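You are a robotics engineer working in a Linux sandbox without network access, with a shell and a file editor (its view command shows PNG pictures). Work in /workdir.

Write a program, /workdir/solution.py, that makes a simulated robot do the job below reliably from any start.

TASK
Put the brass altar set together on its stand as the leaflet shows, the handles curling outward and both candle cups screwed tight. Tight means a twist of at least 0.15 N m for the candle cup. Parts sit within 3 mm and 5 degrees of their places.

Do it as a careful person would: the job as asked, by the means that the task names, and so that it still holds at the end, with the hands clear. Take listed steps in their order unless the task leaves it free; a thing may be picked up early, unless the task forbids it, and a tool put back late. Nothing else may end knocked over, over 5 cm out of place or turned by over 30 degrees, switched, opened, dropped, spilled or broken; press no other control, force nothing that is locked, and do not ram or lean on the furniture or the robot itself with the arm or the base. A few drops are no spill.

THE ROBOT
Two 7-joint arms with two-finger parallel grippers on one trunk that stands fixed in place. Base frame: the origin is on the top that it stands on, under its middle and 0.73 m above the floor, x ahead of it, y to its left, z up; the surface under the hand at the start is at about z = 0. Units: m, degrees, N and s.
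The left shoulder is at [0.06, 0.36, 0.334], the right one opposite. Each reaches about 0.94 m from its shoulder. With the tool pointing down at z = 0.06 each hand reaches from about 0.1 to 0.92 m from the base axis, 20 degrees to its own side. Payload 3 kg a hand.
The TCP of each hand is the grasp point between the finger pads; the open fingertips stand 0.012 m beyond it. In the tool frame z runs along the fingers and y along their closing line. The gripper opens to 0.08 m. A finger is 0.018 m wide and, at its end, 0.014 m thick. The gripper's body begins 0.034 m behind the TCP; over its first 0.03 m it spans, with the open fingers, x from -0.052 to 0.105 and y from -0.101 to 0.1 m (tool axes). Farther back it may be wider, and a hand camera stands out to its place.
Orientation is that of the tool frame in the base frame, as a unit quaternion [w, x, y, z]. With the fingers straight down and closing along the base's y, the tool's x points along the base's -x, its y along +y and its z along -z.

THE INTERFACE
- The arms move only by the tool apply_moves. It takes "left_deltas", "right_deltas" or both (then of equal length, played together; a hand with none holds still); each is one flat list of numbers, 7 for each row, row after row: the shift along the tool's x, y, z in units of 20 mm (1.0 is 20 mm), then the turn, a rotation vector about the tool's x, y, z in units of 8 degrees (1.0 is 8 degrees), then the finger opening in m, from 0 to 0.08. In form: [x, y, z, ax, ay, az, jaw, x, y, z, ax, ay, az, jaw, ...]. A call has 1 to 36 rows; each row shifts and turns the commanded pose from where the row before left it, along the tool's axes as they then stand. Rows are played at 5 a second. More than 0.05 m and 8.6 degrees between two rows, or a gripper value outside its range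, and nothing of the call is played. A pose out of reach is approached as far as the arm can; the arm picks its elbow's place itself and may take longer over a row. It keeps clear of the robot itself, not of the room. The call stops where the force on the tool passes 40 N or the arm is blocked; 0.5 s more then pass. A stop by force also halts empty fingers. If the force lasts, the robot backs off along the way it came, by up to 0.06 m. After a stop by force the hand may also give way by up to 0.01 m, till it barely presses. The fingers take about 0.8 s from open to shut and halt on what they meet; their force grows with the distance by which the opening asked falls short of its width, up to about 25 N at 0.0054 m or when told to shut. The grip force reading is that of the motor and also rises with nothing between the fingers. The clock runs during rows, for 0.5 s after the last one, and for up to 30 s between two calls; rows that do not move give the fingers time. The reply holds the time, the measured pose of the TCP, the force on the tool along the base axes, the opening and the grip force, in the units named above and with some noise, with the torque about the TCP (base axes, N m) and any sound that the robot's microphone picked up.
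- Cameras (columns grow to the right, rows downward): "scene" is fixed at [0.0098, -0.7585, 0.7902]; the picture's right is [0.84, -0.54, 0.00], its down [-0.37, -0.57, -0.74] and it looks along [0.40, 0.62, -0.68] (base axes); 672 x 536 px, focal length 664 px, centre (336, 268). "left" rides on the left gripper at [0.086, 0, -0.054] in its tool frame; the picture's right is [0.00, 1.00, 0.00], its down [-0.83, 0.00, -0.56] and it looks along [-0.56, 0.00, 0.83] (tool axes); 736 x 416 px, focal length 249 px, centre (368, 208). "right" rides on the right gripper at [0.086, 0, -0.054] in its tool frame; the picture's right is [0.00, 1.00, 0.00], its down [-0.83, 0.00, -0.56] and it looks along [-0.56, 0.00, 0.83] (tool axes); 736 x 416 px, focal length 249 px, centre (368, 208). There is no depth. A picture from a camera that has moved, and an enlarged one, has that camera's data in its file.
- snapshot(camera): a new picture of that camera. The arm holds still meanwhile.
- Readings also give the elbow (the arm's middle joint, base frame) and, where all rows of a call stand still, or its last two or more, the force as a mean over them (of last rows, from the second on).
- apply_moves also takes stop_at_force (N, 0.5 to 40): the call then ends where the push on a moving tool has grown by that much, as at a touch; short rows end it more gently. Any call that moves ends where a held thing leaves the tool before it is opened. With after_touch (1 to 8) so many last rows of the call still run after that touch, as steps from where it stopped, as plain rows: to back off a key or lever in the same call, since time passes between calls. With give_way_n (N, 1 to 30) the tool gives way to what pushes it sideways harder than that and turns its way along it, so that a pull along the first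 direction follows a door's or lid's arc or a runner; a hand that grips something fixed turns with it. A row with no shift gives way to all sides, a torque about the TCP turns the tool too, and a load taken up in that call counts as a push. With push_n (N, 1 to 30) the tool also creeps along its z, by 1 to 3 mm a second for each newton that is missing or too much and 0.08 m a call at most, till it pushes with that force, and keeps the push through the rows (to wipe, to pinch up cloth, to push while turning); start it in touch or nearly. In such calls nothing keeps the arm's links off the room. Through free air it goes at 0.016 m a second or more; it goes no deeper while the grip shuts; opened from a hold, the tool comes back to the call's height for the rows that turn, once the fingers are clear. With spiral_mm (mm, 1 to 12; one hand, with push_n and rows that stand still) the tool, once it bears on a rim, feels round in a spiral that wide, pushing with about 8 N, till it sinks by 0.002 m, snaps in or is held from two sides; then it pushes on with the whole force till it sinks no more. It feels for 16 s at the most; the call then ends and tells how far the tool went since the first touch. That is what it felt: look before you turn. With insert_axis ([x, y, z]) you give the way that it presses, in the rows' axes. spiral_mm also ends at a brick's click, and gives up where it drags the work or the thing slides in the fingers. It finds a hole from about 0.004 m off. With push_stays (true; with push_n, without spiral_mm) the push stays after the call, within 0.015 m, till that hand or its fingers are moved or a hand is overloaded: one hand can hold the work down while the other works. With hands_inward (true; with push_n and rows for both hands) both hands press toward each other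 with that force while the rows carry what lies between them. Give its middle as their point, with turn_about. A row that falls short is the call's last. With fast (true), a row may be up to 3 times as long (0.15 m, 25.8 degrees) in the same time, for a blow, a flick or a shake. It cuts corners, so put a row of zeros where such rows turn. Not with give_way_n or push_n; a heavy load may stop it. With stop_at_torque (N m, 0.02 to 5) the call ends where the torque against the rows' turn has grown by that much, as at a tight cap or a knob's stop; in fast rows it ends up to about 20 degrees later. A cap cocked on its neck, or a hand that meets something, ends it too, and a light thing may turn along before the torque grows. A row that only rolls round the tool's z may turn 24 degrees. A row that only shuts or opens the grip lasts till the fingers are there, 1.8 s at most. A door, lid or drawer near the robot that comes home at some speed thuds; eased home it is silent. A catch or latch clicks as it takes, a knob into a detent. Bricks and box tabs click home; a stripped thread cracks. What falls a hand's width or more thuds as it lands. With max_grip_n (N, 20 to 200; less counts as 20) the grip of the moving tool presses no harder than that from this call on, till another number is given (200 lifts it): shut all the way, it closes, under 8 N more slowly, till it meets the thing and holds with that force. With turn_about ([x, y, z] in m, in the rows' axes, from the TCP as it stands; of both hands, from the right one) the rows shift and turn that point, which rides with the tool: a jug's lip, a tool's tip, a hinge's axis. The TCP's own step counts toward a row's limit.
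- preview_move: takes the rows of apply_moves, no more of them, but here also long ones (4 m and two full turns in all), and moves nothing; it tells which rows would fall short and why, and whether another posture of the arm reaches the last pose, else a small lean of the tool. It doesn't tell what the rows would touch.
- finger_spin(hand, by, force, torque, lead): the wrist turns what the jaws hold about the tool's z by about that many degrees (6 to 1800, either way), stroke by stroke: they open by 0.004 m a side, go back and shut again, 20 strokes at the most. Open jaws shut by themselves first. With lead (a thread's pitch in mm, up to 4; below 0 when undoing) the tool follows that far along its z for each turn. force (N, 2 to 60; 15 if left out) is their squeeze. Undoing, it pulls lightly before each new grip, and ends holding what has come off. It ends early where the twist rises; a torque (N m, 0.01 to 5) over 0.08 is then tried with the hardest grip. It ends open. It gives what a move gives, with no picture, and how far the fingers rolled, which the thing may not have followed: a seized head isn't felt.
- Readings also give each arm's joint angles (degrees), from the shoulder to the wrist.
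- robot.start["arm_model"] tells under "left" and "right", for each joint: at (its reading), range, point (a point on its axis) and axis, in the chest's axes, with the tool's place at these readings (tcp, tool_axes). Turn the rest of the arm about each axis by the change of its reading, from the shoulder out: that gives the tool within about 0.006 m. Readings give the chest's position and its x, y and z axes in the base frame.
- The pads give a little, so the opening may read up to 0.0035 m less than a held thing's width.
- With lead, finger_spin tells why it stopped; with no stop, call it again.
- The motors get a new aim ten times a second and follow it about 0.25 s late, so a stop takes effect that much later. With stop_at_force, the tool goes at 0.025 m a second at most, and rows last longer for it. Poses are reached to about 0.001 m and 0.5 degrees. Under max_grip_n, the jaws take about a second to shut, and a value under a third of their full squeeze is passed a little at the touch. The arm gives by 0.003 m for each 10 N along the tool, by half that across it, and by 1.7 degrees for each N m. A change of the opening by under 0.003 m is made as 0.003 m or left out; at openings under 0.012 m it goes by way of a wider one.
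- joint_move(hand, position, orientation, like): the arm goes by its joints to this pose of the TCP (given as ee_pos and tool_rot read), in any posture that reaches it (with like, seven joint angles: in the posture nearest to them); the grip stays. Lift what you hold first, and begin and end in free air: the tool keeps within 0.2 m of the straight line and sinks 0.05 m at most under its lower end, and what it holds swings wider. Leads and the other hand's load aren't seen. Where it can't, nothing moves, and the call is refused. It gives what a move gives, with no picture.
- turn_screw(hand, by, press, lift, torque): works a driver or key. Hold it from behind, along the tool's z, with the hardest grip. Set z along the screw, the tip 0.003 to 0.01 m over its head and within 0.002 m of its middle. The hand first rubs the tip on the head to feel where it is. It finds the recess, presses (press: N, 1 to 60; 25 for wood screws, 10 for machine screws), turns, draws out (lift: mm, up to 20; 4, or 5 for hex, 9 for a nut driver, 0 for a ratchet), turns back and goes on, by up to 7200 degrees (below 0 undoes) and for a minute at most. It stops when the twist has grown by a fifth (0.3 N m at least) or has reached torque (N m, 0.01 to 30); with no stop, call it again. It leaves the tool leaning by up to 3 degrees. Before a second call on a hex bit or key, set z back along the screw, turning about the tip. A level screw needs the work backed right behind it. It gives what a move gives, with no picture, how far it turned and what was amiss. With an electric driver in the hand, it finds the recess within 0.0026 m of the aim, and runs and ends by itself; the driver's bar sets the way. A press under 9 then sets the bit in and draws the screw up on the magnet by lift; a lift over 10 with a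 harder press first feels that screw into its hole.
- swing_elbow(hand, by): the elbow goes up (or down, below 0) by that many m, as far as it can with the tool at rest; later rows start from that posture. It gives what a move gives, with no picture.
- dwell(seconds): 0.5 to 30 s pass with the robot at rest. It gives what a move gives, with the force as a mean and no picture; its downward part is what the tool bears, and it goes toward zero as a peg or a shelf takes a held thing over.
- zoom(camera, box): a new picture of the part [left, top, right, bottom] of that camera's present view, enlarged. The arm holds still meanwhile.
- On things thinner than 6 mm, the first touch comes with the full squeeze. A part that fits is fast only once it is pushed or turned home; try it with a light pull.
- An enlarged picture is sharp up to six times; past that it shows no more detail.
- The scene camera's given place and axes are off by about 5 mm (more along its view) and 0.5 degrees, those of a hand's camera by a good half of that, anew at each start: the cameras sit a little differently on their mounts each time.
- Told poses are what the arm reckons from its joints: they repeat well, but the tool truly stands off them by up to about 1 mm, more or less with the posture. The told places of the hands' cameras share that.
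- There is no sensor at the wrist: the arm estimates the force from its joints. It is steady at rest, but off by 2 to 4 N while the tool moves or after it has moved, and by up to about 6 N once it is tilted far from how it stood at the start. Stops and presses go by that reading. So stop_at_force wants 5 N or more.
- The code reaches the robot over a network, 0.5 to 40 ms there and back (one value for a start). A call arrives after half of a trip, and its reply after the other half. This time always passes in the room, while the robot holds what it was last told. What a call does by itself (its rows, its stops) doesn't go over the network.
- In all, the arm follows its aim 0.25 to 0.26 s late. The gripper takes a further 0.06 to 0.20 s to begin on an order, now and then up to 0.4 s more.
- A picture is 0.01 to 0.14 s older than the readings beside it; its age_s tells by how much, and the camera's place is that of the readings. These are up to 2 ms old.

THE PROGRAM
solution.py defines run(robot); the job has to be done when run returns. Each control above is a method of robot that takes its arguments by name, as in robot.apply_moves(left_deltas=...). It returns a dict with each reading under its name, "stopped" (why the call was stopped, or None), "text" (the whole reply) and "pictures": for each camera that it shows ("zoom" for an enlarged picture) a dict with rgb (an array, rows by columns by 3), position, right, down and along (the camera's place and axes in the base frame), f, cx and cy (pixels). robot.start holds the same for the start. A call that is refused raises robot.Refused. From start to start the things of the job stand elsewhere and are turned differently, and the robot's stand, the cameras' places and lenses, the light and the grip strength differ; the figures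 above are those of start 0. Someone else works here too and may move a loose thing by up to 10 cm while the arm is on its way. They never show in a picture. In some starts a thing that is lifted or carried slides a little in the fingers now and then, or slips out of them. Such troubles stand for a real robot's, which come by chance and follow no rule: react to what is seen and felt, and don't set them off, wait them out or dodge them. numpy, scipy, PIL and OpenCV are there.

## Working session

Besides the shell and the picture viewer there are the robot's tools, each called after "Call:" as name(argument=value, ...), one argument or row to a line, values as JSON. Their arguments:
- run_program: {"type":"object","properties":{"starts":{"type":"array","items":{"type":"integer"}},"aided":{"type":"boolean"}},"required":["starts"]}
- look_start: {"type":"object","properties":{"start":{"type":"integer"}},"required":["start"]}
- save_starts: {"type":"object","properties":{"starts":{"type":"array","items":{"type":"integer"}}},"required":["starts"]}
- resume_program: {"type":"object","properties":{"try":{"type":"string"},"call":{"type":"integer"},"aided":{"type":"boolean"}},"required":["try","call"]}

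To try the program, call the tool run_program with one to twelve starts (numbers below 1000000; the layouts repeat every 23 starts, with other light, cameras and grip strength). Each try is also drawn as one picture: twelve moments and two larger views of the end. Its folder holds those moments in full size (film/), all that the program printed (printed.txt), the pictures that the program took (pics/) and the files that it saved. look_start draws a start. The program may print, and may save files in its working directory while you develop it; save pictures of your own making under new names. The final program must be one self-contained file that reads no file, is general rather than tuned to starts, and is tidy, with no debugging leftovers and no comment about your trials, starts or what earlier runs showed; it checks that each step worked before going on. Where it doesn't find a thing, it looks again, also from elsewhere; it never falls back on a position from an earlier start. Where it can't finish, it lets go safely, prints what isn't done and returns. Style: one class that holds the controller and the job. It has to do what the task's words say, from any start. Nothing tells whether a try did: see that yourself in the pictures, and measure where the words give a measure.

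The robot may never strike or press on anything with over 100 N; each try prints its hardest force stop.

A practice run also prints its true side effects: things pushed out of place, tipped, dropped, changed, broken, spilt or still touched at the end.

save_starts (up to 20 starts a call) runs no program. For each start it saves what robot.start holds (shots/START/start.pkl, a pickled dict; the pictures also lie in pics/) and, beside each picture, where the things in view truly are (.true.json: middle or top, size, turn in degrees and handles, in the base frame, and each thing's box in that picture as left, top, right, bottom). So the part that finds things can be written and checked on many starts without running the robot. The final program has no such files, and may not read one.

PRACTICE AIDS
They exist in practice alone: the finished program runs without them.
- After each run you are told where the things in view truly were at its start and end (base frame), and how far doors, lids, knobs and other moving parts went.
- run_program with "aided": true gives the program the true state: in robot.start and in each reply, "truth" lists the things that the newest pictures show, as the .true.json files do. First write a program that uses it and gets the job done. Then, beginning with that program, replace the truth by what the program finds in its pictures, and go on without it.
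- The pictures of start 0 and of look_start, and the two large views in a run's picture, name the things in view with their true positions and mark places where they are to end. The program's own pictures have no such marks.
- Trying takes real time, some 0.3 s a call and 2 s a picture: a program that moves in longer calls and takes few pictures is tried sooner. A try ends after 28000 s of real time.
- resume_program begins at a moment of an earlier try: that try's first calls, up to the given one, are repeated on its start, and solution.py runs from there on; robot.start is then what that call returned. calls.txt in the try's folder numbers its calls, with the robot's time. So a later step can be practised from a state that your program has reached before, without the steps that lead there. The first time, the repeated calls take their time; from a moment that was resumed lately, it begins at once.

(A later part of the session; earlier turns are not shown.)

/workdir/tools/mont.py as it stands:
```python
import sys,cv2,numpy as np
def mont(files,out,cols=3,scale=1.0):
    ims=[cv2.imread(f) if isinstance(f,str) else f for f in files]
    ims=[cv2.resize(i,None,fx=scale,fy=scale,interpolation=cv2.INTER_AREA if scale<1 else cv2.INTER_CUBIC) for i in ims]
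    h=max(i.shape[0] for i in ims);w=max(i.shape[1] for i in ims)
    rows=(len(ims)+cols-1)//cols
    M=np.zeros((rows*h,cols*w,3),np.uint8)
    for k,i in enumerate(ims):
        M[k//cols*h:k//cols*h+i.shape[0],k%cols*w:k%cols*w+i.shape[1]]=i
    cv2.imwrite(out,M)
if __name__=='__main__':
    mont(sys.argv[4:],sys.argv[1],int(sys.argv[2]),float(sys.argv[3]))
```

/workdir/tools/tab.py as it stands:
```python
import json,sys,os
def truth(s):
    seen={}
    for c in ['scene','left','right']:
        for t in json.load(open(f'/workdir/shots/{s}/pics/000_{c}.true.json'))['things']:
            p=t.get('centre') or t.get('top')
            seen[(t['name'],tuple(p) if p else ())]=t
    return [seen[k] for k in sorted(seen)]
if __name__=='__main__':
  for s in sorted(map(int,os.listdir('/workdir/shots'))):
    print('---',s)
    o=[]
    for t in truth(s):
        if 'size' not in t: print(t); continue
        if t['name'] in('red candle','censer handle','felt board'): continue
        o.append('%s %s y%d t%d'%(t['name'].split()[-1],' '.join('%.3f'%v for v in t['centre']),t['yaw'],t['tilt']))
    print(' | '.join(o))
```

```bash
cd /workdir && cat src/50_find.py
```

```text
    # ------------------------------------------------------------ finding things

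    @staticmethod
    def grid(centre, half, step):
        """Points of a level grid about a centre; its rows run along y and its columns along x."""
        xs, ys = (step * np.arange(-round(h / step), round(h / step) + 1) for h in half)
        return centre + np.stack(np.broadcast_arrays(xs[None], ys[:, None], 0.0), -1)

    def flatten(self, view, image, grid, hidden):
        """An image laid onto a grid, and where on the grid it is not hidden."""
        pixels = self.project(view, grid)[0]
        return self.sample(image, pixels), self.sample(hidden, pixels, 255) < 64

    def find_board(self, views):
        """The pose of the felt board, whose origin is the stand's usual place on it, or None."""
        grid = self.grid((0.4, 0, BOARD), (0.35, 0.8), 0.002)
        votes = np.zeros((2, *grid.shape[:2]))
        for view in views:
            felt, seen = self.flatten(view, (view["red"] < -0.08).astype(np.float32), grid, self.cover(view, [], 1.0))
            votes += felt * seen, seen
        felt = ndimage.binary_opening(votes[0] > 0.5 * votes[1] + 0.01, iterations=2)
        labels, count = ndimage.label(felt)
        if not count:
            return None
        points = grid[labels == 1 + np.bincount(labels[felt] - 1).argmax()][:, :2]
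        centre, size, angle = cv2.minAreaRect(points.astype(np.float32))
        if np.abs(np.sort(size) - (0.309, 0.86)).max() > 0.025:
            return None
        return shift(*centre, BOARD) @ turn(Z, (angle + 45) % 90 - 45) @ shift(-0.0345, 0, 0)

    def find_leaflet(self, views):
        """The pose of the leaflet that leans behind the board, from the bright edges of its face."""
        usual = self.board @ shift(0.305, 0, -BOARD)
        face = self.grid((0.15, 0, 0), (0.08, 0.36), 0.002)
        steps = np.zeros(len(face))
        for view in views:
            light, seen = self.flatten(view, np.log(view["rgb"][..., 2] + 20), carry(usual @ FACE, face),
                                       self.cover(view, [], 1.0))
            step = ndimage.correlate1d(np.where(seen, light, np.nan), [-1, -1, -1, 0, 1, 1, 1], axis=0)
            steps += np.nan_to_num(step).sum(1)
        width = round(0.42 / 0.002)
        offset = face[(steps[:-width] - steps[width:]).argmax(), 0, 1] + 0.21
        return usual @ shift(0, offset, 0)

    @staticmethod
    def colour(view, kind):
        """How much each pixel looks like a part of this kind, from 0 to 1."""
        if kind == "candle":
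            return np.clip((view["red"] - 0.33) / 0.15, 0, 1)
        return np.clip((view["yellow"] - 0.002 * np.maximum(view["rgb"][..., 2] - 70, 0) - 0.27) / 0.2, 0, 1)

    @staticmethod
    def hits(view, frame, low, high, rounding=0.001):
        """The mask of the pixels that look at a rectangle with rounded corners in the x-y plane of a frame."""
        camera = inverse(frame) @ view["pose"]
        rows, columns = np.indices(view["red"].shape, np.float32)
        rays = np.dstack([columns - view["centre"][0], rows - view["centre"][1], np.full_like(rows, view["f"])])
        rays = rays @ camera[:3, :3].T
        reach = -camera[2, 3] / (rays[..., 2:] + 1e-9)
        points = camera[:2, 3] + rays[..., :2] * reach
        beyond = points - np.clip(points, np.add(low, rounding), np.subtract(high, rounding))
        return (np.linalg.norm(beyond, axis=2) < rounding) & (reach[..., 0] > 0)

    def blind(self, view, known):
        """The mask of where a view can't show a loose part: off the table, at known things and behind the robot."""
        mask = self.cover(view, known, 1.0)
        mask[~self.hits(view, self.board @ shift(0, 0, -BOARD), *TABLE, 0.1)] = 255
        mask[self.hits(view, self.leaflet["pose"] @ FACE, (0, -0.21), (0.31, 0.21))] = 255
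        return cv2.dilate(mask, np.ones((5, 5), np.uint8))

    def spots(self, views, kinds):
        """Points on the table at which the views agree on the colour of these kinds, the largest patch first."""
        level = self.grid((0.08, 0, 0), (0.31, 0.59), 0.003)
        grid = carry(self.board, np.array([level + z * Z for z in (-0.008, 0.003, 0.015, 0.03, 0.045)]))
        votes = np.zeros((2, *grid.shape[:3]))
        for view in views:
            tint = cv2.dilate(np.max([self.colour(view, kind) for kind in kinds], 0), np.ones((3, 3), np.uint8))
            tint, seen = self.flatten(view, tint, grid.reshape(-1, *level.shape[1:]), view["blind"])
            votes += np.reshape([tint * seen, seen], votes.shape)
        filled = (votes[0] > 0.75 * votes[1]) & (votes[1] > 1.5)
        labels, count = ndimage.label(filled.any(0), np.ones((3, 3)))
        patches = sorted((grid[filled & (labels == i + 1)] for i in range(count)), key=len, reverse=True)
        return [patch.mean(0) for patch in patches if len(patch) > 12]

    def best_views(self, views, point, most=5):
        """The sharpest views of a point that look at it from different sides."""
        rated = []
        for view in views:
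            pixels, depth = self.project(view, self.grid(point, (0.02, 0.02), 0.01))
            clear = (self.sample(view["blind"], pixels, 255) < 64).mean()
            if clear > 0.5:
                rated.append((depth.mean() / view["f"] / clear, unit(view["pose"][:3, 3] - point), view))
        chosen = []
        for _, side, view in sorted(rated, key=lambda entry: entry[0]):
            if side[2] > 0.4 and all(side @ other < 0.965 for other, _ in chosen):
                chosen.append((side, view))
        return [view for _, view in chosen[:most]]

    def guesses(self, kind, point, views, reach):
        """For each way to turn a part: how well its silhouette suits the views near a point, and at which pose."""
        step, solid = 0.0015, SOLIDS[kind]
        half = round((1.3 * np.linalg.norm(solid["half"]) + 0.012) / step)
        span = round(reach / step)
        places = self.grid(np.r_[point[:2], BOARD - 0.001], [span * step] * 2, step)
        barred = np.zeros((3, *places.shape[:2]), bool)
        barred[0] = outside("board", carry(inverse(self.board), places)) > 0.025
        barred[1] = (np.abs(carry(inverse(self.board), places)[..., :2] - (0.04, 0)) < (0.135, 0.405)).all(2)
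        barred[2] = kind == "stand" or outside("plinth", carry(inverse(self.stand["pose"]), places)) > 0.01
        levels = {}
        found = []
        for turned in attitudes(kind):
            centred = turned @ shift(-solid["middle"])
            height = round(BOARD - lowest(kind, centred) + (PROFILES[kind][0][1] / 1000 if kind == "stand" else 0), 3)
            centre = np.r_[point[:2], height]
            if height not in levels:
                grid = self.grid(centre, [(half + span) * step] * 2, step)
                flats = [self.flatten(view, self.colour(view, kind), grid, view["blind"]) for view in views]
                levels[height] = [((2 * tint - 1) * seen).astype(np.float32) for tint, seen in flats]
            scores = np.zeros((3, 2 * span + 1, 2 * span + 1))
            for view, flat in zip(views, levels[height]):
                eye = view["pose"][:3, 3] - centre
                shadow = np.zeros((2 * half + 1,) * 2, np.uint8)
                for piece in SHAPES[kind]:
                    corners = carry(centred, piece[::2] if len(piece) > 8 else piece)
                    cast = eye[:2] + (corners[:, :2] - eye[:2]) * eye[2] / np.maximum(eye[2] - corners[:, 2:], 0.02)
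                    cv2.fillConvexPoly(shadow, cv2.convexHull((8 * (cast / step + half)).astype(np.int32)), 1, shift=3)
                fringe = cv2.dilate(shadow, np.ones((5, 5), np.uint8)) - shadow
                score = cv2.matchTemplate(flat, np.float32(shadow - 0.7 * fringe), cv2.TM_CCORR) * unit(eye)[2]
                for i, drop in enumerate((0, BOARD, -PLINTH)):
                    scores[i] += ndimage.shift(score, -eye[1::-1] * drop / eye[2] / step, order=0)
            scores[barred] = -np.inf
            i, row, column = np.unravel_index(scores.argmax(), scores.shape)
            place = centre + (step * (column - span), step * (row - span), (0, -BOARD, PLINTH)[i])
            found.append((scores.max(), kind, shift(place) @ centred))
        return sorted(found, key=lambda guess: -guess[0])

    def filling(self, kind, pose, views):
        """The areas (m2) of a part's silhouettes: what has its colour, what is in sight, and all of them."""
        areas = np.full(3, 1e-9)
        for view in views:
            inside = self.paint(view, kind, pose) > 0
            seen = inside & (view["blind"] == 0)
            pixel_size = self.project(view, pose[:3, 3])[1] / view["f"]
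            areas += np.array([self.colour(view, kind)[seen].sum(), seen.sum(), inside.sum()]) * pixel_size ** 2
        return areas

    def trial(self, kind, pose, views):
        """The fit of a guess, with the share of it that is in sight, how much of that has its colour, and its worth."""
        prepared = self.prepare(views, dict(kind=kind, pose=pose, hand=None))
        found = self.fit(kind, pose, prepared, (0.004, 0.004, 0.004, 15, 15, 15), reach=0.004)
        found = self.fit(kind, found["pose"], prepared, (0.003, 0.003, 0.003, 10, 10, 10), reach=0.002)
        filled, seen, whole = self.filling(kind, found["pose"], views)
        worth = (2 * filled - seen) * (0.3 + found["match"])
        self.tried.append((-worth, "%s%.0f %.0f/%.2f/%.2f" % (kind, lean(found["pose"]), (2 * filled - seen) * 1e6 / 2.25, found["match"], seen / whole)))
        return dict(found, kind=kind, sight=seen / whole, fill=filled / seen, worth=worth)

    def identify(self, kinds, point, views, reach=0.035, expected=()):
        """The part that best explains what the views show at a point, with the measures of its fit."""
        guesses = [guess for kind in kinds for guess in self.guesses(kind, point, views, reach)[:4]]
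        guesses.sort(key=lambda guess: -guess[0])
        self.tried = []
        fits = [self.trial(kind, pose, views) for i, (score, kind, pose) in enumerate(guesses[:7])
                if not i or score > 0.7 * guesses[0][0]]
        fits += [self.trial(thing["kind"], thing["pose"], views) for thing in expected]
        best = max(fits, key=lambda found: found["worth"])
        if best["match"] < 0.45 < min(best["fill"], best["sight"]):
            fits += [self.trial(kind, pose, views) for score, kind, pose in guesses[7:] if score > 0.6 * guesses[0][0]]
            best = max(fits, key=lambda found: found["worth"])
        if best["match"] < 0.5 < best["fill"] or best["kind"] == "censer" and lean(best["pose"]) > 15:
            middle = SOLIDS[best["kind"]]["middle"]
            fits += [self.trial(best["kind"], best["pose"] @ about(middle, turn(axis, angle)), views)
                     for axis in (X, Y, Z) for angle in (-20, 20)]
        self.tried = [text for _, text in sorted(self.tried)]
        return max(fits, key=lambda found: found["worth"])

    def visit(self, hand, point, bearing, dip, distance):
        """Brings a camera to look at a point about so; tells whether it got there."""
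        ways = [(turned, steeper, farther, roll) for turned in (0, 20, -20, 40, -40) for steeper in (0, 12)
                for farther in (0, 0.06) for roll in (0, 180)]
        goals = [self.aim(point, bearing + turned, min(90, dip + steeper), distance + farther, roll)
                 for turned, steeper, farther, roll in ways]
        return self.work_with(hand) and self.reach(hand, goals, np.abs(ways) @ (0.015, 0.03, 6, 0)) is not None

    def close_views(self, point, size, dips=(88, 52, 52), hands=None, turned=0):
        """Enlarged views of a point from several sides."""
        views = []
        hands = hands or sorted(HANDS, key=lambda hand: np.linalg.norm(self.arms[hand]["points"][0] - point)
                                - 0.35 * (hand == self.working))
        for hand in hands:
            first = heading(point - self.arms[hand]["points"][0]) + turned + self.rng.uniform(-15, 15)
            for bearing in first + np.array([0, 55, -55, 180, 120, -120]):
                if len(views) < len(dips) and self.visit(hand, point, bearing, dips[len(views)], 0.24):
                    views.append(self.photo(hand, [point], size))
        return views

    def find_room(self):
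        """Finds the board from high above, and so what stands around it."""
        self.add("mast", np.eye(4))
        unknown = self.add("unknown", shift(0.35, 0, 0.3))
        for hand in HANDS:
            self.slide(hand, shift(0, 0, max(0.02, 0.42 - self.tool(hand)[2, 3])) @ self.tool(hand), stride=0.04)
        views = []
        for x, dip in ((0.38, 88), (0.3, 70), (0.48, 70)):
            for hand, y in (("left", 0.08), ("left", 0.42), ("right", -0.08), ("right", -0.42)):
                if self.visit(hand, (x, y, 0), 0, dip, 0.46):
                    views.append(self.photo(hand))
            self.board = self.find_board(views)
            if self.board is not None:
                self.add("board", self.board)
                self.add("furniture", self.board)
                self.leaflet = self.add("leaflet", self.find_leaflet(views))
                unknown["pose"] = self.board @ shift(-0.05, 0, 0.15)
                return views
        return None

    def find_stand(self, views):
        """The pose of the stand near the board's middle, or None."""
        point = self.board[:3, 3] + 0.04 * Z
        for view in views:
            view["blind"] = self.blind(view, [])
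        views = self.best_views(views, point)
        found = self.identify(["stand"], point, views, reach=0.12) if views else None
        return tidy("stand", found["pose"]) if found and found["fill"] > 0.6 else None

    def calibrate(self, hand):
        """Measures how a camera sits on its hand from views of the stand; gives the wide views taken meanwhile."""
        wide, close = [], []
        for bearing, dip in ((0, 88), (180, 55), (0, 50), (90, 55), (-90, 55)):
            if self.visit(hand, self.stand["pose"][:3, 3] + 0.04 * Z, bearing, dip, 0.28):
                wide.append(self.photo(hand))
                close.append(self.photo(hand, self.skin(self.stand), 0.03))
        found = self.fit("stand", self.stand["pose"], self.prepare(close, self.stand), (0.01, 0.01, 0.003, 0.3, 0.3, 3),
                         reach=0.006, calibrate=True)
        self.note("calibrated", hand, len(close), "%.2f" % found["match"], found["pose"][:3, 3], found["mount"][:3, 3] * 1000)
        if len(close) < 3 or found["match"] < 0.65:
            return None
        self.mount[hand] = self.mount[hand] @ found["mount"]
        self.move_stand(tidy("stand", found["pose"]) @ inverse(self.stand["pose"]))
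        return wide

    def side_views(self, hand, turned=0):
        """Wide views of the table on a hand's side of the stand."""
        side = 1 if hand == "left" else -1
        point = carry(self.board, np.array([(0.08, side * 0.36, 0.02)]))[0]
        return [self.photo(hand) for bearing, dip in ((0, 88), (0, 55), (side * 90, 55), (180, 60))
                if self.visit(hand, point, bearing + turned, dip, 0.32)]

    def survey(self):
        """Finds the board, the stand and the parts; tells whether the first two were found."""
        views = self.find_room()
        if views is None:
            return False
        for hand in ("right", "left"):
            for attempt in range(3):
                if attempt or self.stand is None:
                    self.relocate_stand(views if not attempt else None)
                wide = self.calibrate(hand) if self.stand else None
                if wide:
                    break
            else:
                return False
            views += wide + self.side_views(hand)
        self.things = [thing for thing in self.things if thing["kind"] != "unknown"]
        self.take_stock(views)
        return True

    def move_stand(self, move):
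        """Moves the stand and all that sits on it in the robot's picture of the room."""
        for thing in (self.stand, self.stand["holder"], *(thing for thing in self.things if thing["side"] is not None)):
            thing["pose"] = move @ thing["pose"]

    def relocate_stand(self, views=None):
        """Finds the stand, from new views unless some are given."""
        point = self.board[:3, 3] + 0.04 * Z
        views = views or [self.photo(self.working) for bearing, dip in ((0, 88), (0, 60), (180, 65))
                          if self.visit(self.working, point, bearing + self.rng.uniform(-30, 30), dip, 0.4)]
        pose = self.find_stand(views)
        if pose is not None and self.stand is None:
            self.stand = self.add("stand", pose)
        elif pose is not None:
            self.move_stand(pose @ inverse(self.stand["pose"]))

    def missing(self):
        return [kind for kind, count in PARTS.items() if sum(thing["kind"] == kind for thing in self.things) < count]

    def take_stock(self, views):
        """Notes the missing parts that wide views show, and looks more closely at those that aren't clear."""
        for view in views:
            view.update(pose=view["tool"] @ self.mount[view["hand"]])
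            view.update(blind=self.blind(view, self.things))
        for family in (["candle"], [kind for kind in PARTS if kind != "candle"]):
            kinds = [kind for kind in family if kind in self.missing()]
            done = []
            while kinds and len(done) < 14:
                points = [point for point in self.spots(views, kinds) if self.best_views(views, point)
                          and all(np.linalg.norm(point - other) > 0.02 for other in done)]
                if not points:
                    break
                done.append(points[0])
                chosen = self.best_views(views, points[0])
                found = self.identify(kinds, points[0], chosen)
                self.note("spot", points[0].round(3), found["kind"], "%.2f %.2f" % (found["match"], found["fill"]), len(chosen), *self.tried[:3])
                thing = self.add(found["kind"], tidy(found["kind"], found["pose"]))
                thing["doubtful"] = found["match"] < 0.45 or found["sight"] < 0.55 or len(chosen) < 3
                for view in views:
                    view["blind"] |= cv2.dilate(self.paint(view, thing["kind"], thing["pose"]), np.ones((5, 5), np.uint8))
        self.settle_doubts()
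        for kind, count in PARTS.items():
            if sum(thing["kind"] == kind for thing in self.things) > count:
                for thing in self.loose(kind):
                    self.inspect(thing)

    def settle_doubts(self):
        for thing in self.loose(*PARTS):
            if thing["doubtful"]:
                self.inspect(thing)

    def loose(self, *kinds):
        return [thing for thing in self.things if thing["kind"] in kinds and thing["side"] is None and not thing["hand"]]

    def search(self):
        """Looks over the table for the parts that are missing, again and from elsewhere if need be."""
        for turned in (0, 45, -45):
            views = []
            for hand in sorted(HANDS, key=lambda hand: hand != self.working):
                if self.missing():
                    views += [self.photo(hand) for bearing, dip in ((0, 88), (0, 60), (180, 60))
                              if self.visit(hand, self.board[:3, 3] + 0.05 * X, bearing + turned, dip, 0.38)]
                    views += self.side_views(hand, turned)
                    self.audit(views)
                    self.settle_doubts()
                    self.take_stock(views)
        self.lost = self.missing()

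    def audit(self, views):
        """Casts doubt on the loose parts that views don't show in their places; tells whether there were any."""
        fixed = [thing for thing in self.things if thing["kind"] in WOODEN or thing["side"] is not None or thing["hand"]]
        views = [dict(view, blind=self.blind(view, fixed)) for view in views]
        for thing in self.loose(*PARTS):
            filled, seen, _ = self.filling(thing["kind"], thing["pose"], self.best_views(views, self.middle(thing), 3))
            if seen > 2e-4 and filled < 0.25 * seen:
                self.note("gone", thing["kind"], self.middle(thing), filled / seen)
                thing["doubtful"] = True
        return any(thing["doubtful"] for thing in self.things)

    def inspect(self, thing):
        """Looks closely at a loose part and notes it anew; gives it, or None where no part is seen there."""
        thing["doubtful"] = True
        kinds = [kind for kind, count in PARTS.items() if (kind == "candle") == (thing["kind"] == "candle")
                 and sum(other["kind"] == kind and other["side"] is not None for other in self.things) < count]
        point, views, found = self.middle(thing), [], dict(match=0, fill=0, sight=0)
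        for turned in (0, 90, -90):
            size = 0.1 if turned or thing["kind"] == "censer" else 0.07
            views = views[-3:] + self.close_views(point, size, turned=turned)
            for view in views:
                view["blind"] = self.blind(view, self.others(thing, thing["holder"]))
            if len(views) > 1:
                found = self.identify(kinds, point, views, expected=[thing])
                self.note("inspect", thing["kind"], point.round(3), len(views), found["kind"], "%.2f %.2f" % (found["match"], found["fill"]), found["pose"][:3, 3], "lean %.1f" % lean(found["pose"]), *self.tried[:3])
                if found["match"] > 0.5 and found["sight"] > 0.4 or found["fill"] < 0.4 or found["sight"] < 0.15:
                    break
                point = self.middle(found)
        self.forget(thing)
        if found["match"] < 0.3 or found["fill"] < 0.6 or found["sight"] < 0.3:
            return None
        return self.add(found["kind"], tidy(found["kind"], found["pose"]))
```

```bash
cd /workdir && wc runs/028_start36/out.txt && grep -n "=======" runs/028_start36/out.txt | head -30; cat runs/028_start36/printed.txt | tail -20 | cut -c1-300
```

```text
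  845 14756 78724 runs/028_start36/out.txt
15:[120 457] ======= censer 0
29:[206 545] ======= handle 1
46:[254 604] ======= handle -1
63:[308 664] ======= lid 0
95:[502 846] ======= stem 1
110:[547 894] ======= stem -1
125:[603 959] ======= pan 1
140:[661 1018] ======= pan -1
155:[718 1082] ======= cup 1
Not done: left cup, right cup, left candle, right candle
```

```bash
cd /workdir && sed -n 155,235p runs/028_start36/out.txt | cut -c1-260
```

```text
[718 1082] ======= cup 1
[730 1094] inspect cup [0.487 0.417 0.026] 3 cup 0.96 0.95 [0.476 0.402 0.025] lean 89.8 cup90 1203/0.96/1.00 cup90 1203/0.96/1.00 cup90 1202/0.96/1.00
[730 1098] plan cup 2 1 2.3 2.3
[738 1103] approach cup left -60 open 0.0465 cost 1.3
[739 1105] measure cup 0.92 160 [-0.029 -0.245 -0.209] 0.0
[745 1111] at grip None [-0.214  0.342 -0.646]
[748 1117] lifted left [0.494 0.423 0.089] F [1.0, 1.2, -2.0] w 0.0266 q [ -6  19 -10 134  37  55  -3] 
[748 1118] in hand cup 0.95 106 foot [-0.228  0.149 -0.09 ] [ 0.016 -0.006 -0.027] w 0.0266
[748 1118] carry 0.5
[754 1129] in hand cup 0.99 84 foot [-0.307  0.074  0.216] [-0.004 -0.012  0.006] w 0.0266
[754 1129] measure stand 0.54 28 [-0.484  0.31  -0.125] 0.1
[754 1129] measure pan 0.66 114 [-0.699  0.542 -0.281] 0.0
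[759 1137] pressed [ 0.  -0.7  2.2] miss [ 0.  -0.2 -0.7] left [0.339 0.118 0.178] F [2.5, 0.1, 0.3] w 0.0266 q [  22   14    2  132   32   88 -159] stopped in row 7 (left hand): the force on the tool changed by as much as was asked; the c
[762 1141] measure cup 0.58 130 [0.327 0.43  1.179] 0.2
[775 1153] measure cup 0.42 71 [ 1.067 -0.083  0.331] 0.1
[775 1154] askew? 0.87 [-2.175 -1.236  3.606] lean 4.0 fill 0.92
[775 1154] seat cup None [-2.175 -1.236  3.606] lean 0.1
[784 1163] inspect cup [0.334 0.117 0.169] 3 cup 0.96 0.97 [0.333 0.117 0.151] lean 3.7 cup4 72/0.96/0.06 cup90 -126/0.00/0.09 cup90 -132/0.00/0.09
[942 1300] gone candle [ 0.451 -0.165  0.049] 0.12940524639572643
[955 1313] inspect candle [ 0.451 -0.165  0.049] 3 candle 0.98 0.80 [ 0.45  -0.165  0.012] lean 0.1 candle0 658/0.98/1.00 candle0 659/0.97/1.00
[1003 1360] inspect cup [ 0.391 -0.493  0.011] 3 cup 0.91 0.92 [ 0.409 -0.492  0.013] lean 89.8 cup90 1186/0.91/1.00 cup90 1185/0.91/1.00 cup90 1185/0.91/1.00
[1003 1364] plan cup 2 1 3.6 3.6
[1015 1372] approach cup right 60 open 0.0465 cost 2.5
[1016 1373] measure cup 0.66 155 [-0.798 -0.192 -0.171] 0.2
[1021 1378] at grip None [ 0.189 -0.105 -0.252]
[1025 1383] lifted right [ 0.38  -0.494  0.077] F [1.2, 0.8, -2.5] w 0.0265 q [ -10    5   -9  158  135   16 -155] 
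[1025 1384] in hand cup 1.00 88 foot [ 0.474 -0.19   0.181] [-0.002 -0.    -0.004] w 0.0265
[1025 1384] carry 1.0
[1033 1397] in hand cup 1.00 46 foot [ 0.391 -0.041  0.375] [-0.001 -0.005 -0.001] w 0.0265
[1033 1397] measure stand 0.00 0 [0. 0. 0.] 0.0
[1033 1397] measure pan 1.00 94 [ 1.229 -0.627  0.088] 0.0
[1036 1403] pressed [-2.2  0.6 38.8] miss [-0.3 -0.1  0.1] right [0.338 0.117 0.214] F [0.4, 0.2, 2.7] w 0.0264 q [ 36  28   9 105  45  87  41] stopped in row 3 (right hand): the force on the tool changed by as much as was asked; the 
[1041 1412] in hand cup 1.00 88 foot [ 0.182 -0.001 -0.182] [0.    0.005 0.   ] w 0.0264
[1041 1413] carry 0.3
[1046 1422] in hand cup 1.00 46 foot [0.012 0.025 0.003] [ 0.    -0.     0.001] w 0.0265
[1046 1422] measure stand 0.00 0 [0. 0. 0.] 0.0
[1046 1422] measure pan 1.00 87 [-0.05  -0.609  0.004] 0.0
[1049 1428] pressed [-0.3  0.8 38.7] miss [-0.3 -0.1  0.1] right [0.34  0.119 0.214] F [-1.0, -0.2, 2.7] w 0.0265 q [ 44  41   6  82  27 109  31] stopped in row 3 (right hand): the force on the tool changed by as much as was asked; the 
[1053 1437] in hand cup 1.00 88 foot [ 0.119  0.006 -0.269] [0.001 0.006 0.001] w 0.0265
[1053 1437] carry 0.3
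[1058 1446] in hand cup 1.00 24 foot [0.088 0.023 0.095] [ 0.    -0.001  0.001] w 0.0266
[1058 1446] measure stand 0.00 0 [0. 0. 0.] 0.0
[1058 1446] measure pan 0.09 102 [-0.305 -0.038  0.019] 0.0
[1058 1446] measure stem 0.00 0 [0. 0. 0.] 0.0
[1071 1470] carry 0.7
[1077 1482] in hand cup 1.00 32 foot [0.118 0.115 0.141] [ 0.001 -0.002  0.004] w 0.0262
[1077 1482] measure stand 0.00 0 [0. 0. 0.] 0.0
[1077 1482] measure pan 1.00 77 [1.238 0.583 0.039] 0.0
[1080 1488] pressed [ 0.9  0.1 41.6] miss [-0.3 -0.1  0.1] right [0.338 0.134 0.217] F [-0.7, 0.5, 1.1] w 0.0262 q [ 47  44   4  75  27 113  31] stopped in row 3 (right hand): the force on the tool changed by as much as was asked; the 
[1084 1498] in hand cup 1.00 88 foot [-0.576 -0.061 -0.02 ] [-0.008 -1.247 -0.014] w 0.0262
[1084 1498] carry 0.5
[1087 1503] in hand cup 1.00 86 foot [-2.323 -0.009  1.941] [-0.     0.89   0.013] w 0.0258
[1091 1508] set down [0.091 0.273 1.267] right [ 0.474 -0.387  0.044] F [0.9, 0.6, 0.8] w 0.0257 q [-27  34   6 126  44  72  19] stopped in row 2 (right hand): the force on the tool changed by as much as was asked; the 
[1103 1520] inspect cup [ 0.473 -0.383  0.031] 3 cup 0.70 0.84 [ 0.473 -0.382  0.012] lean 1.1 cup1 934/0.70/1.00 cup1 934/0.69/1.00 cup177 627/0.33/1.00
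[1103 1523] plan cup 2 1 0.1 0.1
[1110 1527] approach cup right 0 open 0.0465 cost 0.1
[1111 1528] measure cup 0.70 158 [-0.022 -0.839 -0.282] 0.1
[1117 1532] at grip None [ 0.176 -0.04  -0.443]
[1120 1536] lifted right [ 0.473 -0.384  0.102] F [-0.1, -0.6, -0.5] w 0.0275 q [ -3   6   0 154  -1  21 -48] 
[1120 1536] in hand cup 0.91 114 foot [ 0.265 -0.157  0.803] [0.02  0.01  0.001] w 0.0275
[1120 1536] carry 0.2
[1125 1542] travel stopped: stopped (right hand): the force on the tool passed its limit at 40 N (the readings are from after the stop); the commanded pose is now the measured one
[1126 1545] in hand cup 0.57 84 foot [-0.133  0.032 -0.182] [ 0.001 -0.    -0.   ] w 0.0275
[1126 1545] measure stand 1.00 84 [0.824 0.413 0.132] 0.1
[1128 1550] pressed [-0.5 -0.3 37. ] miss [-0.1 -0.2  0.4] right [0.333 0.132 0.216] F [-0.8, 1.3, 1.9] w 0.0275 q [ 61  11   0 123   0  47 -40] stopped in row 3 (right hand): the force on the tool changed by as much as was asked; the 
[1133 1559] in hand cup 0.93 114 foot [-0.046 -0.035 -0.009] [ 0.013  0.002 -0.   ] w 0.0275
[1133 1559] carry 0.2
[1138 1567] in hand cup 0.74 91 foot [-9.439  0.051  3.691] [-0.116 -4.769 -0.01 ] w 0.0256
[1138 1567] carry 0.0
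[1140 1575] in hand cup 0.66 76 foot [-0.054 -0.074 -0.025] [ 0.004 -0.005  0.002] w 0.0257
[1140 1575] measure stand 1.00 84 [-0.122 -0.445  0.083] 0.0
[1143 1581] pressed [ 0.7  1.5 35.5] miss [-0.1 -0.2  0.4] right [0.336 0.127 0.219] F [-0.8, 0.4, 0.8] w 0.0256 q [ 57  12   4 120  -5  52 -36] stopped in row 3 (right hand): the force on the tool changed by as much as was asked; the 
[1148 1590] in hand cup 0.78 108 foot [ 0.21   0.131 -0.077] [-0.032  0.008 -0.007] w 0.0256
[1148 1591] carry 0.3
[1152 1599] in hand cup 0.63 76 foot [-0.039 -0.106 -0.025] [ 0.007 -0.005  0.003] w 0.0256
[1152 1599] measure stand 1.00 83 [-0.793  0.107  0.097] 0.1
[1154 1605] pressed [ 1.2  0.2 35.6] miss [-0.1 -0.2  0.4] right [0.335 0.126 0.219] F [-1.8, -1.3, 1.7] w 0.0256 q [ 57  12   4 120  -5  52 -36] stopped in row 3 (right hand): the force on the tool changed by as much as was asked; the 
[1160 1615] in hand cup 0.81 108 foot [-0.166  0.115 -0.   ] [-0.009 -0.012 -0.004] w 0.0256
[1160 1616] carry 0.5
[1172 1634] in hand cup 0.79 108 foot [-0.046  0.05   0.039] [-0.006 -0.006 -0.002] w 0.0256
[1176 1640] set down [-0.374  0.411 -1.953] right [ 0.467 -0.388  0.045] F [0.1, 0.9, 2.2] w 0.0256 q [ -2  16  -2 151 -12  17 -38] stopped in row 2 (right hand): the force on the tool changed by as much as was asked; the 
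```

```bash
cd /workdir && ls runs/028_start36 | head -20; grep -n -i "stop" runs/028_start36/calls.txt | head -30 | cut -c1-220; cat tools/lg.py; cat tools/off.py; cat dev/common.py
```

```text
calls.txt
film
film.png
log.pkl
out.txt
pics
printed.txt
snaps.pkl
solution.py
import pickle,glob,cv2,numpy as np,sys
sys.path.insert(0,'/workdir/tools')
from mont import mont
def load(n=None,st='*'):
    d=sorted(glob.glob('/workdir/runs/*'))[-1] if n is None else glob.glob('/workdir/runs/%03d_start%s'%(n,st))[0]
    L=pickle.load(open(d+'/log.pkl','rb'))
    for e in L:
        if e['pic']['rgb'].ndim<3: e['pic']['rgb']=cv2.imdecode(e['pic']['rgb'],1)
    return L
def img(e):
    im=np.ascontiguousarray(e['pic']['rgb'][...,::-1]); 
    cv2.putText(im,e['tag'],(5,18),0,0.6,(0,255,255),1); return im
if __name__=='__main__':
    # lg.py run start t0 t1 [cols scale]
    a=sys.argv; L=load(int(a[1]),a[2])
    mont([img(e) for e in L if float(a[3])<=e['read']['time']<=float(a[4])],'/workdir/pics/m1.png',int(a[5]) if len(a)>5 else 4,float(a[6]) if len(a)>6 else .5)
import sys,pickle,types,os,glob,time
sys.path.insert(0,'/workdir/tools')
from tab import truth
os.chdir('/tmp')
src=''.join(open(f).read() for f in sorted(glob.glob('/workdir/src/*.py')) if '99_' not in f)+open('/workdir/dev/common.py').read()
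open('/tmp/offsrc.py','w').write(src)
exec(compile(src,'/tmp/offsrc.py','exec'))
def P(*a,**k): print(*a,**k)
def offline(s):
    d=pickle.load(open(f'/workdir/shots/{s%23}/start.pkl','rb')); d['truth']=[t for t in truth(s%23) if 'size' in t]
    return Dev(types.SimpleNamespace(start=d))
from lg import load
from mont import mont
def mkview(b,e):
    b.state=e['read']; b.tag=e['tag']; return b.view_of(e['cam'],e['pic'])
def overlay(b,view,th,size=0.06,px=240):
    uv,d=b.project(view,b.middle(th)); k=px/(2*size*view['f']/d)
    M=np.array([[k,0,px/2-k*uv[0]],[0,k,px/2-k*uv[1]]])
    im=np.ascontiguousarray(view['rgb'][...,::-1]).clip(0,255).astype(np.uint8)
    if 'blind' in view: im[view['blind']>0]//=2
    im=cv2.warpAffine(im,M,(px,px),flags=cv2.INTER_CUBIC)
    v=b.prepare([view],th)[0]; p,n=b.outline(v,th['kind'],th['pose'])
    if len(p)<3: return im
    uv,d=b.project(v,carry(th['pose'],p)); o,c=b.edges(v,th['kind'],uv,n,3)
    for a,nn,oo,cc in zip(uv,n,o,c):
        f=lambda q:((M[:,:2]@q+M[:,2])*8).round().astype(int).tolist()
        cv2.circle(im,f(a),8,(255,255,0) if cc>.3 else (0,0,255),-1,cv2.LINE_AA,3)
        if cc>.3: cv2.line(im,f(a),f(a+nn*oo),(255,0,255),1,cv2.LINE_AA,3)
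    return im
def replay(run,start,t):
    """Dev object in the state it had at robot time t, and the run's pictures"""
    b=offline(start); L=load(run,start)
    S=pickle.load(open(glob.glob('/workdir/runs/%03d_start%d'%(run,start))[0]+'/snaps.pkl','rb'))
    vars(b).update(pickle.loads([x for x in S if x[0]<=t][-1][1]))
    for th in b.things: th.setdefault('doubtful',False)
    b.state=[e for e in L if e['read']['time']<=t+.6][-1]['read']
    return b,L
def between(b,L,t0,t1):
    st=b.state; V=[mkview(b,e) for e in L if t0<=e['read']['time']<=t1]; b.state=st; return V

import pickle, time, builtins
_out=open('out.txt','w')
def P(*a,**k): builtins.print(*a,**k,file=_out,flush=True)
np.set_printoptions(precision=3,suppress=True,linewidth=200)
def dirn(az,el):
    a,e=np.radians([az,el]); return np.array([np.cos(a)*np.cos(e),np.sin(a)*np.cos(e),-np.sin(e)])
class Dev(AltarSet):
    def __init__(s,robot):
        s.snaps=[]; s.log=[]; s.tag=''; s.truth=robot.start.get('truth'); s.t0=time.time()
        pics=robot.start.setdefault('pictures',{})
        for h in HANDS:
            if h not in pics: pics[h]=robot.snapshot(camera=h)['pictures'][h]
        super().__init__(robot)
    def note(s,*a): s.tag=' '.join(map(str,a[:2]))[:20]; P('[%.0f %.0f]'%(s.state['time'],time.time()-s.t0),*a)
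    def call(s,control,**k):
        s.snaps.append((s.state['time'],pickle.dumps({a:v for a,v in vars(s).items() if a not in('robot','state','log','snaps','t0','truth','arms','survey','loose')})))
        r=super().call(control,**k)
        if r.get('truth'):
            s.truth=r['truth']
        if r.get('pictures'):
            for c,p in r['pictures'].items():
                s.log.append(dict(pic=dict(p,rgb=cv2.imencode('.jpg',p['rgb'],[1,95,cv2.IMWRITE_JPEG_SAMPLING_FACTOR,cv2.IMWRITE_JPEG_SAMPLING_FACTOR_444])[1]),cam=k.get('camera'),tag='%.0f %s'%(s.state['time'],s.tag),truth=r.get('truth'),read={a:v for a,v in s.state.items() if a not in('pictures','truth','text')}))
        return r
    def show(s,h,tag=''):
        r=s.state; T=s.tool(h)
        s.note(tag,h,T[:3,3],'F',r[h+'_force'],'w',r[h+'_grip_width'],'q',s.joints(h).round(0).astype(int),(r['stopped'] or '')[:90])
    def true(s,name,side=0):
        c=[t for t in s.truth if name in t['name']]
        c.sort(key=lambda t:-side*t['centre'][1]); return c[0]
    def zoomat(s,h,Pt,size,tag=''):
        s.tag=tag
        d=carry(inverse(s.tool(h)@MOUNT),np.array([Pt]))[0]
        u=368+248.8*d[0]/d[2]; v=208+248.8*d[1]/d[2]; hh=min(248.8*size/d[2]/2,208); w=hh*736/416
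        u=np.clip(u,w,736-w); v=np.clip(v,hh,416-hh)
        return s.call('zoom',camera=h,box=[int(u-w),int(v-hh),int(u+w),int(v+hh)])['pictures']['zoom']
    def snap(s,h,tag=''):
        s.tag=tag; return s.call('snapshot',camera=h)['pictures'][h]
    def aimed(s,Pt,az,el,dist,roll=0):
        d=dirn(az,el); r=dirn(az+90,0); C=shift(np.array(Pt)-d*dist); C[:3,:3]=np.c_[r,np.cross(d,r),d]
        return C@turn(Z,roll)@inverse(MOUNT)
    def restore(s,n,start=None):
        import glob
        S=pickle.load(open(glob.glob('/workdir/runs/%03d_'%n+('*' if start is None else 'start%d'%start))[0]+'/snaps.pkl','rb'))
        t,d=[x for x in S if x[0]<=s.state['time']+.02][-1]
        vars(s).update(pickle.loads(d)); s.note('restored',t)
    def shot_truth(s,n):
        import json
        s.truth=[t for c in('scene','left','right') for t in json.load(open(f'/workdir/shots/{n%23}/pics/000_{c}.true.json'))['things'] if 'size' in t]
    def true_room(s):
        seen=set()
        for t in s.truth:
            k=kindof(t); key=(t['name'],tuple(t.get('centre',())))
            if key in seen: continue
            seen.add(key)
            if 'leaflet' in t['name']: s.leaflet=s.add('leaflet',shift(t['centre'][0],t['centre'][1],0)@turn(Z,t['yaw']+90))
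            if not k: continue
            th=s.add(k,tpose(t))
            if k=='stand':
                s.stand=th; s.board=th['pose'].copy()
                for o in('board','furniture'): s.add(o,s.board)
        s.add('mast',np.eye(4))
    def of(s,kind,side=0):
        return max((t for t in s.things if t['kind']==kind),key=lambda t:side*t['pose'][1,3])
def kindof(t): return {k:k for k in('stand','censer','lid','stem','pan','cup','candle','handle')}.get(t['name'].split()[-1])
def tpose(t):
    k=kindof(t); c=np.array(t['centre'])
    H=dict(censer=.103,lid=.055,stem=.066,pan=.018,cup=.036,candle=.075,handle=.07,stand=.146)[k]
    if k=='stand': return shift(c[0],c[1],.012)
    if k=='censer': R=turn(Z,t['yaw']+90) if t['tilt']<10 else turn(Y,t['tilt'])
    elif k=='handle': return shift(c)@turn(Z,t['yaw']-90)@shift(0,-.007,-.035)
    else: R=turn(Z,t['yaw'])@turn(Y,t['tilt'])
    return shift(c)@R@shift(0,0,-H/2)
def run(robot):
    b=Dev(robot)
    try: job(b)
    finally:
        pickle.dump(b.log,open('log.pkl','wb'))
        b.call('dwell',seconds=.5); pickle.dump(b.snaps,open('snaps.pkl','wb'))
```

```bash
cd /workdir && python3 tools/lg.py 28 36 1128 1164 4 0.5; cat src/40_see.py
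```

```text
    # ------------------------------------------------------------ seeing

    def view_of(self, hand, picture):
        """A picture with its camera's pose, its colour measures and the balls of the robot that may hide things."""
        told = shift(picture["position"])
        told[:3, :3] = Rotation.from_matrix(np.c_[picture["right"], picture["down"], picture["along"]]).as_matrix()
        tool = told @ inverse(MOUNT)
        self.offsets[hand].append(tool[:3, 3] - self.state[hand + "_ee_pos"])
        tool[:3, 3] -= np.median(self.offsets[hand], 0)
        rgb = cv2.GaussianBlur(picture["rgb"].astype(np.float32), (0, 0), 0.7)
        logs = np.log(rgb + 6)
        balls = []
        for arm in HANDS:
            own = hand_balls(self.width(arm))
            centres, radii, _ = self.arm_balls(arm, self.joints(arm))
            own[:, :3] = carry(self.tool(arm), own[:, :3])
            balls += [own[:FINGER_BALLS]] if arm == hand else [own]
            balls += [np.c_[centres[0], radii + 0.015][:8 if arm == hand else None]]
        return dict(hand=hand, tool=tool, pose=tool @ self.mount[hand], f=picture["f"], balls=np.concatenate(balls),
                    centre=np.array([picture["cx"], picture["cy"]]) - 0.5, rgb=rgb, yellow=logs[..., 1] - logs[..., 2],
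                    red=0.6 * (logs[..., 0] - logs[..., 1]), gold=(rgb[..., 1] - rgb[..., 2]) / 75)

    @staticmethod
    def project(view, points):
        """The pixels and the depths of points."""
        local = (points - view["pose"][:3, 3]) @ view["pose"][:3, :3]
        depth = np.maximum(local[..., 2], 0.01)
        return np.clip(view["f"] * local[..., :2] / depth[..., None] + view["centre"], -2e4, 2e4), depth

    @staticmethod
    def sample(image, pixels, outside=0.0):
        pixels = pixels.astype(np.float32)
        return cv2.remap(image, pixels[..., 0], pixels[..., 1], cv2.INTER_LINEAR, borderValue=(outside,) * 3)

    def paint(self, view, kind, pose, mask=None):
        """Adds a part's silhouette to a mask."""
        mask = np.zeros(view["red"].shape, np.uint8) if mask is None else mask
        for piece in SHAPES[kind]:
            pixels, depth = self.project(view, carry(pose, piece))
            if depth.min() > 0.01:
                cv2.fillConvexPoly(mask, cv2.convexHull(np.round(pixels * 8).astype(np.int32)), 255, shift=3)
        return mask

    def cover(self, view, others, depth):
        """The mask of what a view can't tell about a part at some depth: other parts, and the robot in front."""
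        mask = np.zeros(view["red"].shape, np.uint8)
        for other in others:
            if other["kind"] not in SCENERY and not other["doubtful"]:
                self.paint(view, other["kind"], view["tool"] @ other["grip"] if other["hand"] else other["pose"], mask)
        pixels, depths = self.project(view, view["balls"][:, :3])
        for pixel, distance, radius in zip(pixels, depths, view["balls"][:, 3]):
            if radius + 0.01 < distance < depth + radius + 0.02:
                size = view["f"] * (radius + 0.0015) / distance
                cv2.circle(mask, np.round(pixel).astype(int).tolist(), int(size), 255, -1)
        return mask

    def prepare(self, views, thing):
        """Views with what hides a thing in them; for a held thing they stand in the tool frame."""
        prepared = []
        for view in views:
            frame = inverse(view["tool"]) if thing["hand"] else np.eye(4)
            place = view["tool"][:3, 3] if thing["hand"] else self.middle(thing)
            others = [other for other in self.others(thing) if not thing["hand"] or other["kind"] not in WOODEN]
            hidden = self.cover(view, others, self.project(view, place)[1])
            prepared.append(dict(view, hidden=hidden, pose=frame @ view["pose"]))
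        return prepared

    def outline(self, view, kind, pose):
        """Points of a part (in its own frame) on its visible outline, and the outline's normals in the picture."""
        points, normals = [], []
        spacing = max(2.5, 0.0008 * view["f"] / self.project(view, pose[:3, 3])[1])
        for piece in SHAPES[kind]:
            pixels = self.project(view, carry(pose, piece))[0]
            hull = cv2.convexHull(pixels.astype(np.float32), returnPoints=False)[:, 0]
            after = np.roll(hull, -1)
            edges = pixels[after] - pixels[hull]
            lengths = np.linalg.norm(edges, axis=1) + 1e-9
            ends = np.cumsum(lengths)
            marks = np.arange(spacing / 2, min(ends[-1], 6000), spacing)
            i = np.searchsorted(ends, marks)
            rest = ((ends[i] - marks) / lengths[i])[:, None]
            points.append(piece[hull[i]] * rest + piece[after[i]] * (1 - rest))
            normals.append(edges[i, ::-1] * (1, -1) / lengths[i, None])
        points, normals = np.concatenate(points), np.concatenate(normals)
        if not len(points):
            return points, normals
        across = self.project(view, carry(pose, points))[0][:, None] + normals[:, None] * np.array([[-3], [2], [4]])
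        keep = self.sample(view["hidden"], across, 255).max(1) < 64
        keep &= self.sample(self.paint(view, kind, pose), across[:, 1:]).max(1) < 128
        return points[keep], normals[keep]

    def edges(self, view, kind, pixels, normals, reach):
        """How far along each normal the part's colour ends, in pixels, and how clear that edge is (0 to 1)."""
        stride = max(1.0, reach / 8)
        marks = np.arange(-11, 12) * stride
        tint = self.sample(view[{"candle": "red", "stand": "gold"}.get(kind, "yellow")],
                           pixels[:, None] + normals[:, None] * marks[:, None], np.nan)
        tint = np.clip(tint, 0.15, 0.75)
        drop = np.nan_to_num(ndimage.correlate1d(tint, np.array([1, 1, 1, 0, -1, -1, -1]) / 3, axis=1)[:, 3:-3])
        marks = marks[3:-3]
        best = (drop * np.exp(-0.5 * (marks / (1.5 * reach)) ** 2)).argmax(1)
        clear = np.clip(drop[np.arange(len(best)), best] / 0.12 - 0.6, 0, 1)
        offsets = marks[best]
        if stride == 1:
            near = offsets[:, None] + np.arange(-3.5, 4, 0.5)
            colours = self.sample(view["rgb"], pixels[:, None] + normals[:, None] * near[..., None])
            change = colours[:, :-2] - colours[:, 2:]
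            change = np.maximum((change * (colours[:, 1] - colours[:, -2])[:, None]).sum(2), 0)
            weights = np.maximum(change - 0.5 * change.max(1, keepdims=True), 0) + 1e-9
            offsets = (weights * near[:, 1:-1]).sum(1) / weights.sum(1)
        return offsets, clear

    def residuals(self, view, kind, pose, pivot, width):
        """For each outline point: how it answers to a step of the part and of the camera, its distance from the
        edge that is found within some width, how clear that edge is, and how exact it can be."""
        points, normals = self.outline(view, kind, pose)
        if len(points) < 3:
            return np.zeros((0, 15))
        points = carry(pose, points)
        pixels, depth = self.project(view, points)
        pixel_size = depth / view["f"]
        offsets, clear = self.edges(view, kind, pixels, normals, max(3, width / pixel_size.mean()))
        local = np.c_[normals, -(normals * (pixels - view["centre"])).sum(1) / view["f"]]
        push = local @ view["pose"][:3, :3].T
        return np.c_[push, np.cross(points - pivot, push), -local, np.cross(local, carry(inverse(view["pose"]), points)),
                     offsets * pixel_size, clear, np.maximum(0.0002, 0.6 * pixel_size)]

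    def fit(self, kind, pose, views, doubt, pivot=None, reach=0.005, calibrate=False):
        """Moves a part till its outline lies on the edges in prepared views.

        The doubt is the spread of its pose along (m) and about (degrees) the axes, about a pivot. Each of several
        views may stand a little off its told place. The result has the pose, the match (the share of the outline
        that lies on an edge), the count of outline points and, when calibrating, the step of the camera's mount.
        """
        views = [dict(view) for view in views]
        pivot = carry(pose, SOLIDS[kind]["middle"][None])[0] if pivot is None else np.array(pivot, float)
        prior = np.diag(np.r_[doubt[:3], np.radians(doubt[3:]), [0.004] * 3 + [0.01] * 3 if calibrate else [1e-7] * 6,
                              [3e-4 if len(views) > 1 else 1e-7] * (3 * len(views))] ** -2.0)
        total = np.zeros(len(prior))
        for width in (*np.geomspace(reach, 0.0008, 6), 0.0008):
            found = [self.residuals(view, kind, pose, pivot, width) for view in views]
            owners = np.repeat(np.eye(len(views)), [len(part) for part in found], 0)
            found = np.concatenate(found)
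            if len(found) < 10:
                return dict(pose=pose, match=0.0, count=0, mount=np.eye(4))
            rows = np.c_[found[:, :12], -(owners[:, :, None] * found[:, None, :3]).reshape(len(found), -1)]
            errors, clear, scales = found[:, 12:].T
            step = np.zeros(len(prior))
            for slack in (1.0, 0.5, 0.3, 0.25, 0.25):
                misses = (errors - rows @ step) / np.maximum(scales, slack * width)
                weights = clear / (1 + misses ** 2) ** 2 / (4 * scales + width / 2) ** 2
                step = np.linalg.solve(prior + rows.T @ (rows * weights[:, None]),
                                       rows.T @ (weights * errors) - prior @ total)
            total += step
            pose = about(pivot, nudge(step)) @ pose
            pivot = pivot + step[:3]
            for view, offset in zip(views, step[12:].reshape(-1, 3)):
                view["pose"] = shift(offset) @ view["pose"] @ nudge(step[6:12])
        good = (clear > 0.3) & (np.abs(errors - rows @ step) < 0.0002 + 1.5 * scales)
        return dict(pose=pose, match=good.mean(), count=len(good), mount=nudge(total[6:12]))

    def photo(self, hand, points=None, margin=0.015):
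        """A view from the hand's camera, enlarged to take in some points with a margin around them."""
        full = self.robot.start["pictures"][hand]
        size = np.array(full["rgb"].shape[1::-1])
        zoom = 1.0
        if points is not None:
            pixels, depth = self.project(dict(pose=self.tool(hand) @ self.mount[hand], f=full["f"], centre=size / 2),
                                         np.array(points))
            border = full["f"] * margin / depth[:, None]
            low, high = np.clip((pixels - border).min(0), 0, size), np.clip((pixels + border).max(0), 0, size)
            zoom = min(5.5, (size / (high - low + 1)).min())
        if zoom < 1.1:
            return self.view_of(hand, self.call("snapshot", camera=hand)["pictures"][hand])
        half = size / zoom / 2
        middle = np.clip((low + high) / 2, half, size - half)
        box = np.r_[middle - half, middle + half].round().astype(int).tolist()
        return self.view_of(hand, self.call("zoom", camera=hand, box=box)["pictures"]["zoom"])

    @staticmethod
    def aim(point, bearing, dip, distance, roll=0):
        """The tool pose that makes its camera look at a point along a bearing, dipping below the level."""
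        camera = shift(point) @ turn(Z, bearing + 90) @ turn(X, 90 + dip) @ shift(0, 0, -distance) @ turn(Z, roll)
        return camera @ inverse(MOUNT)
```

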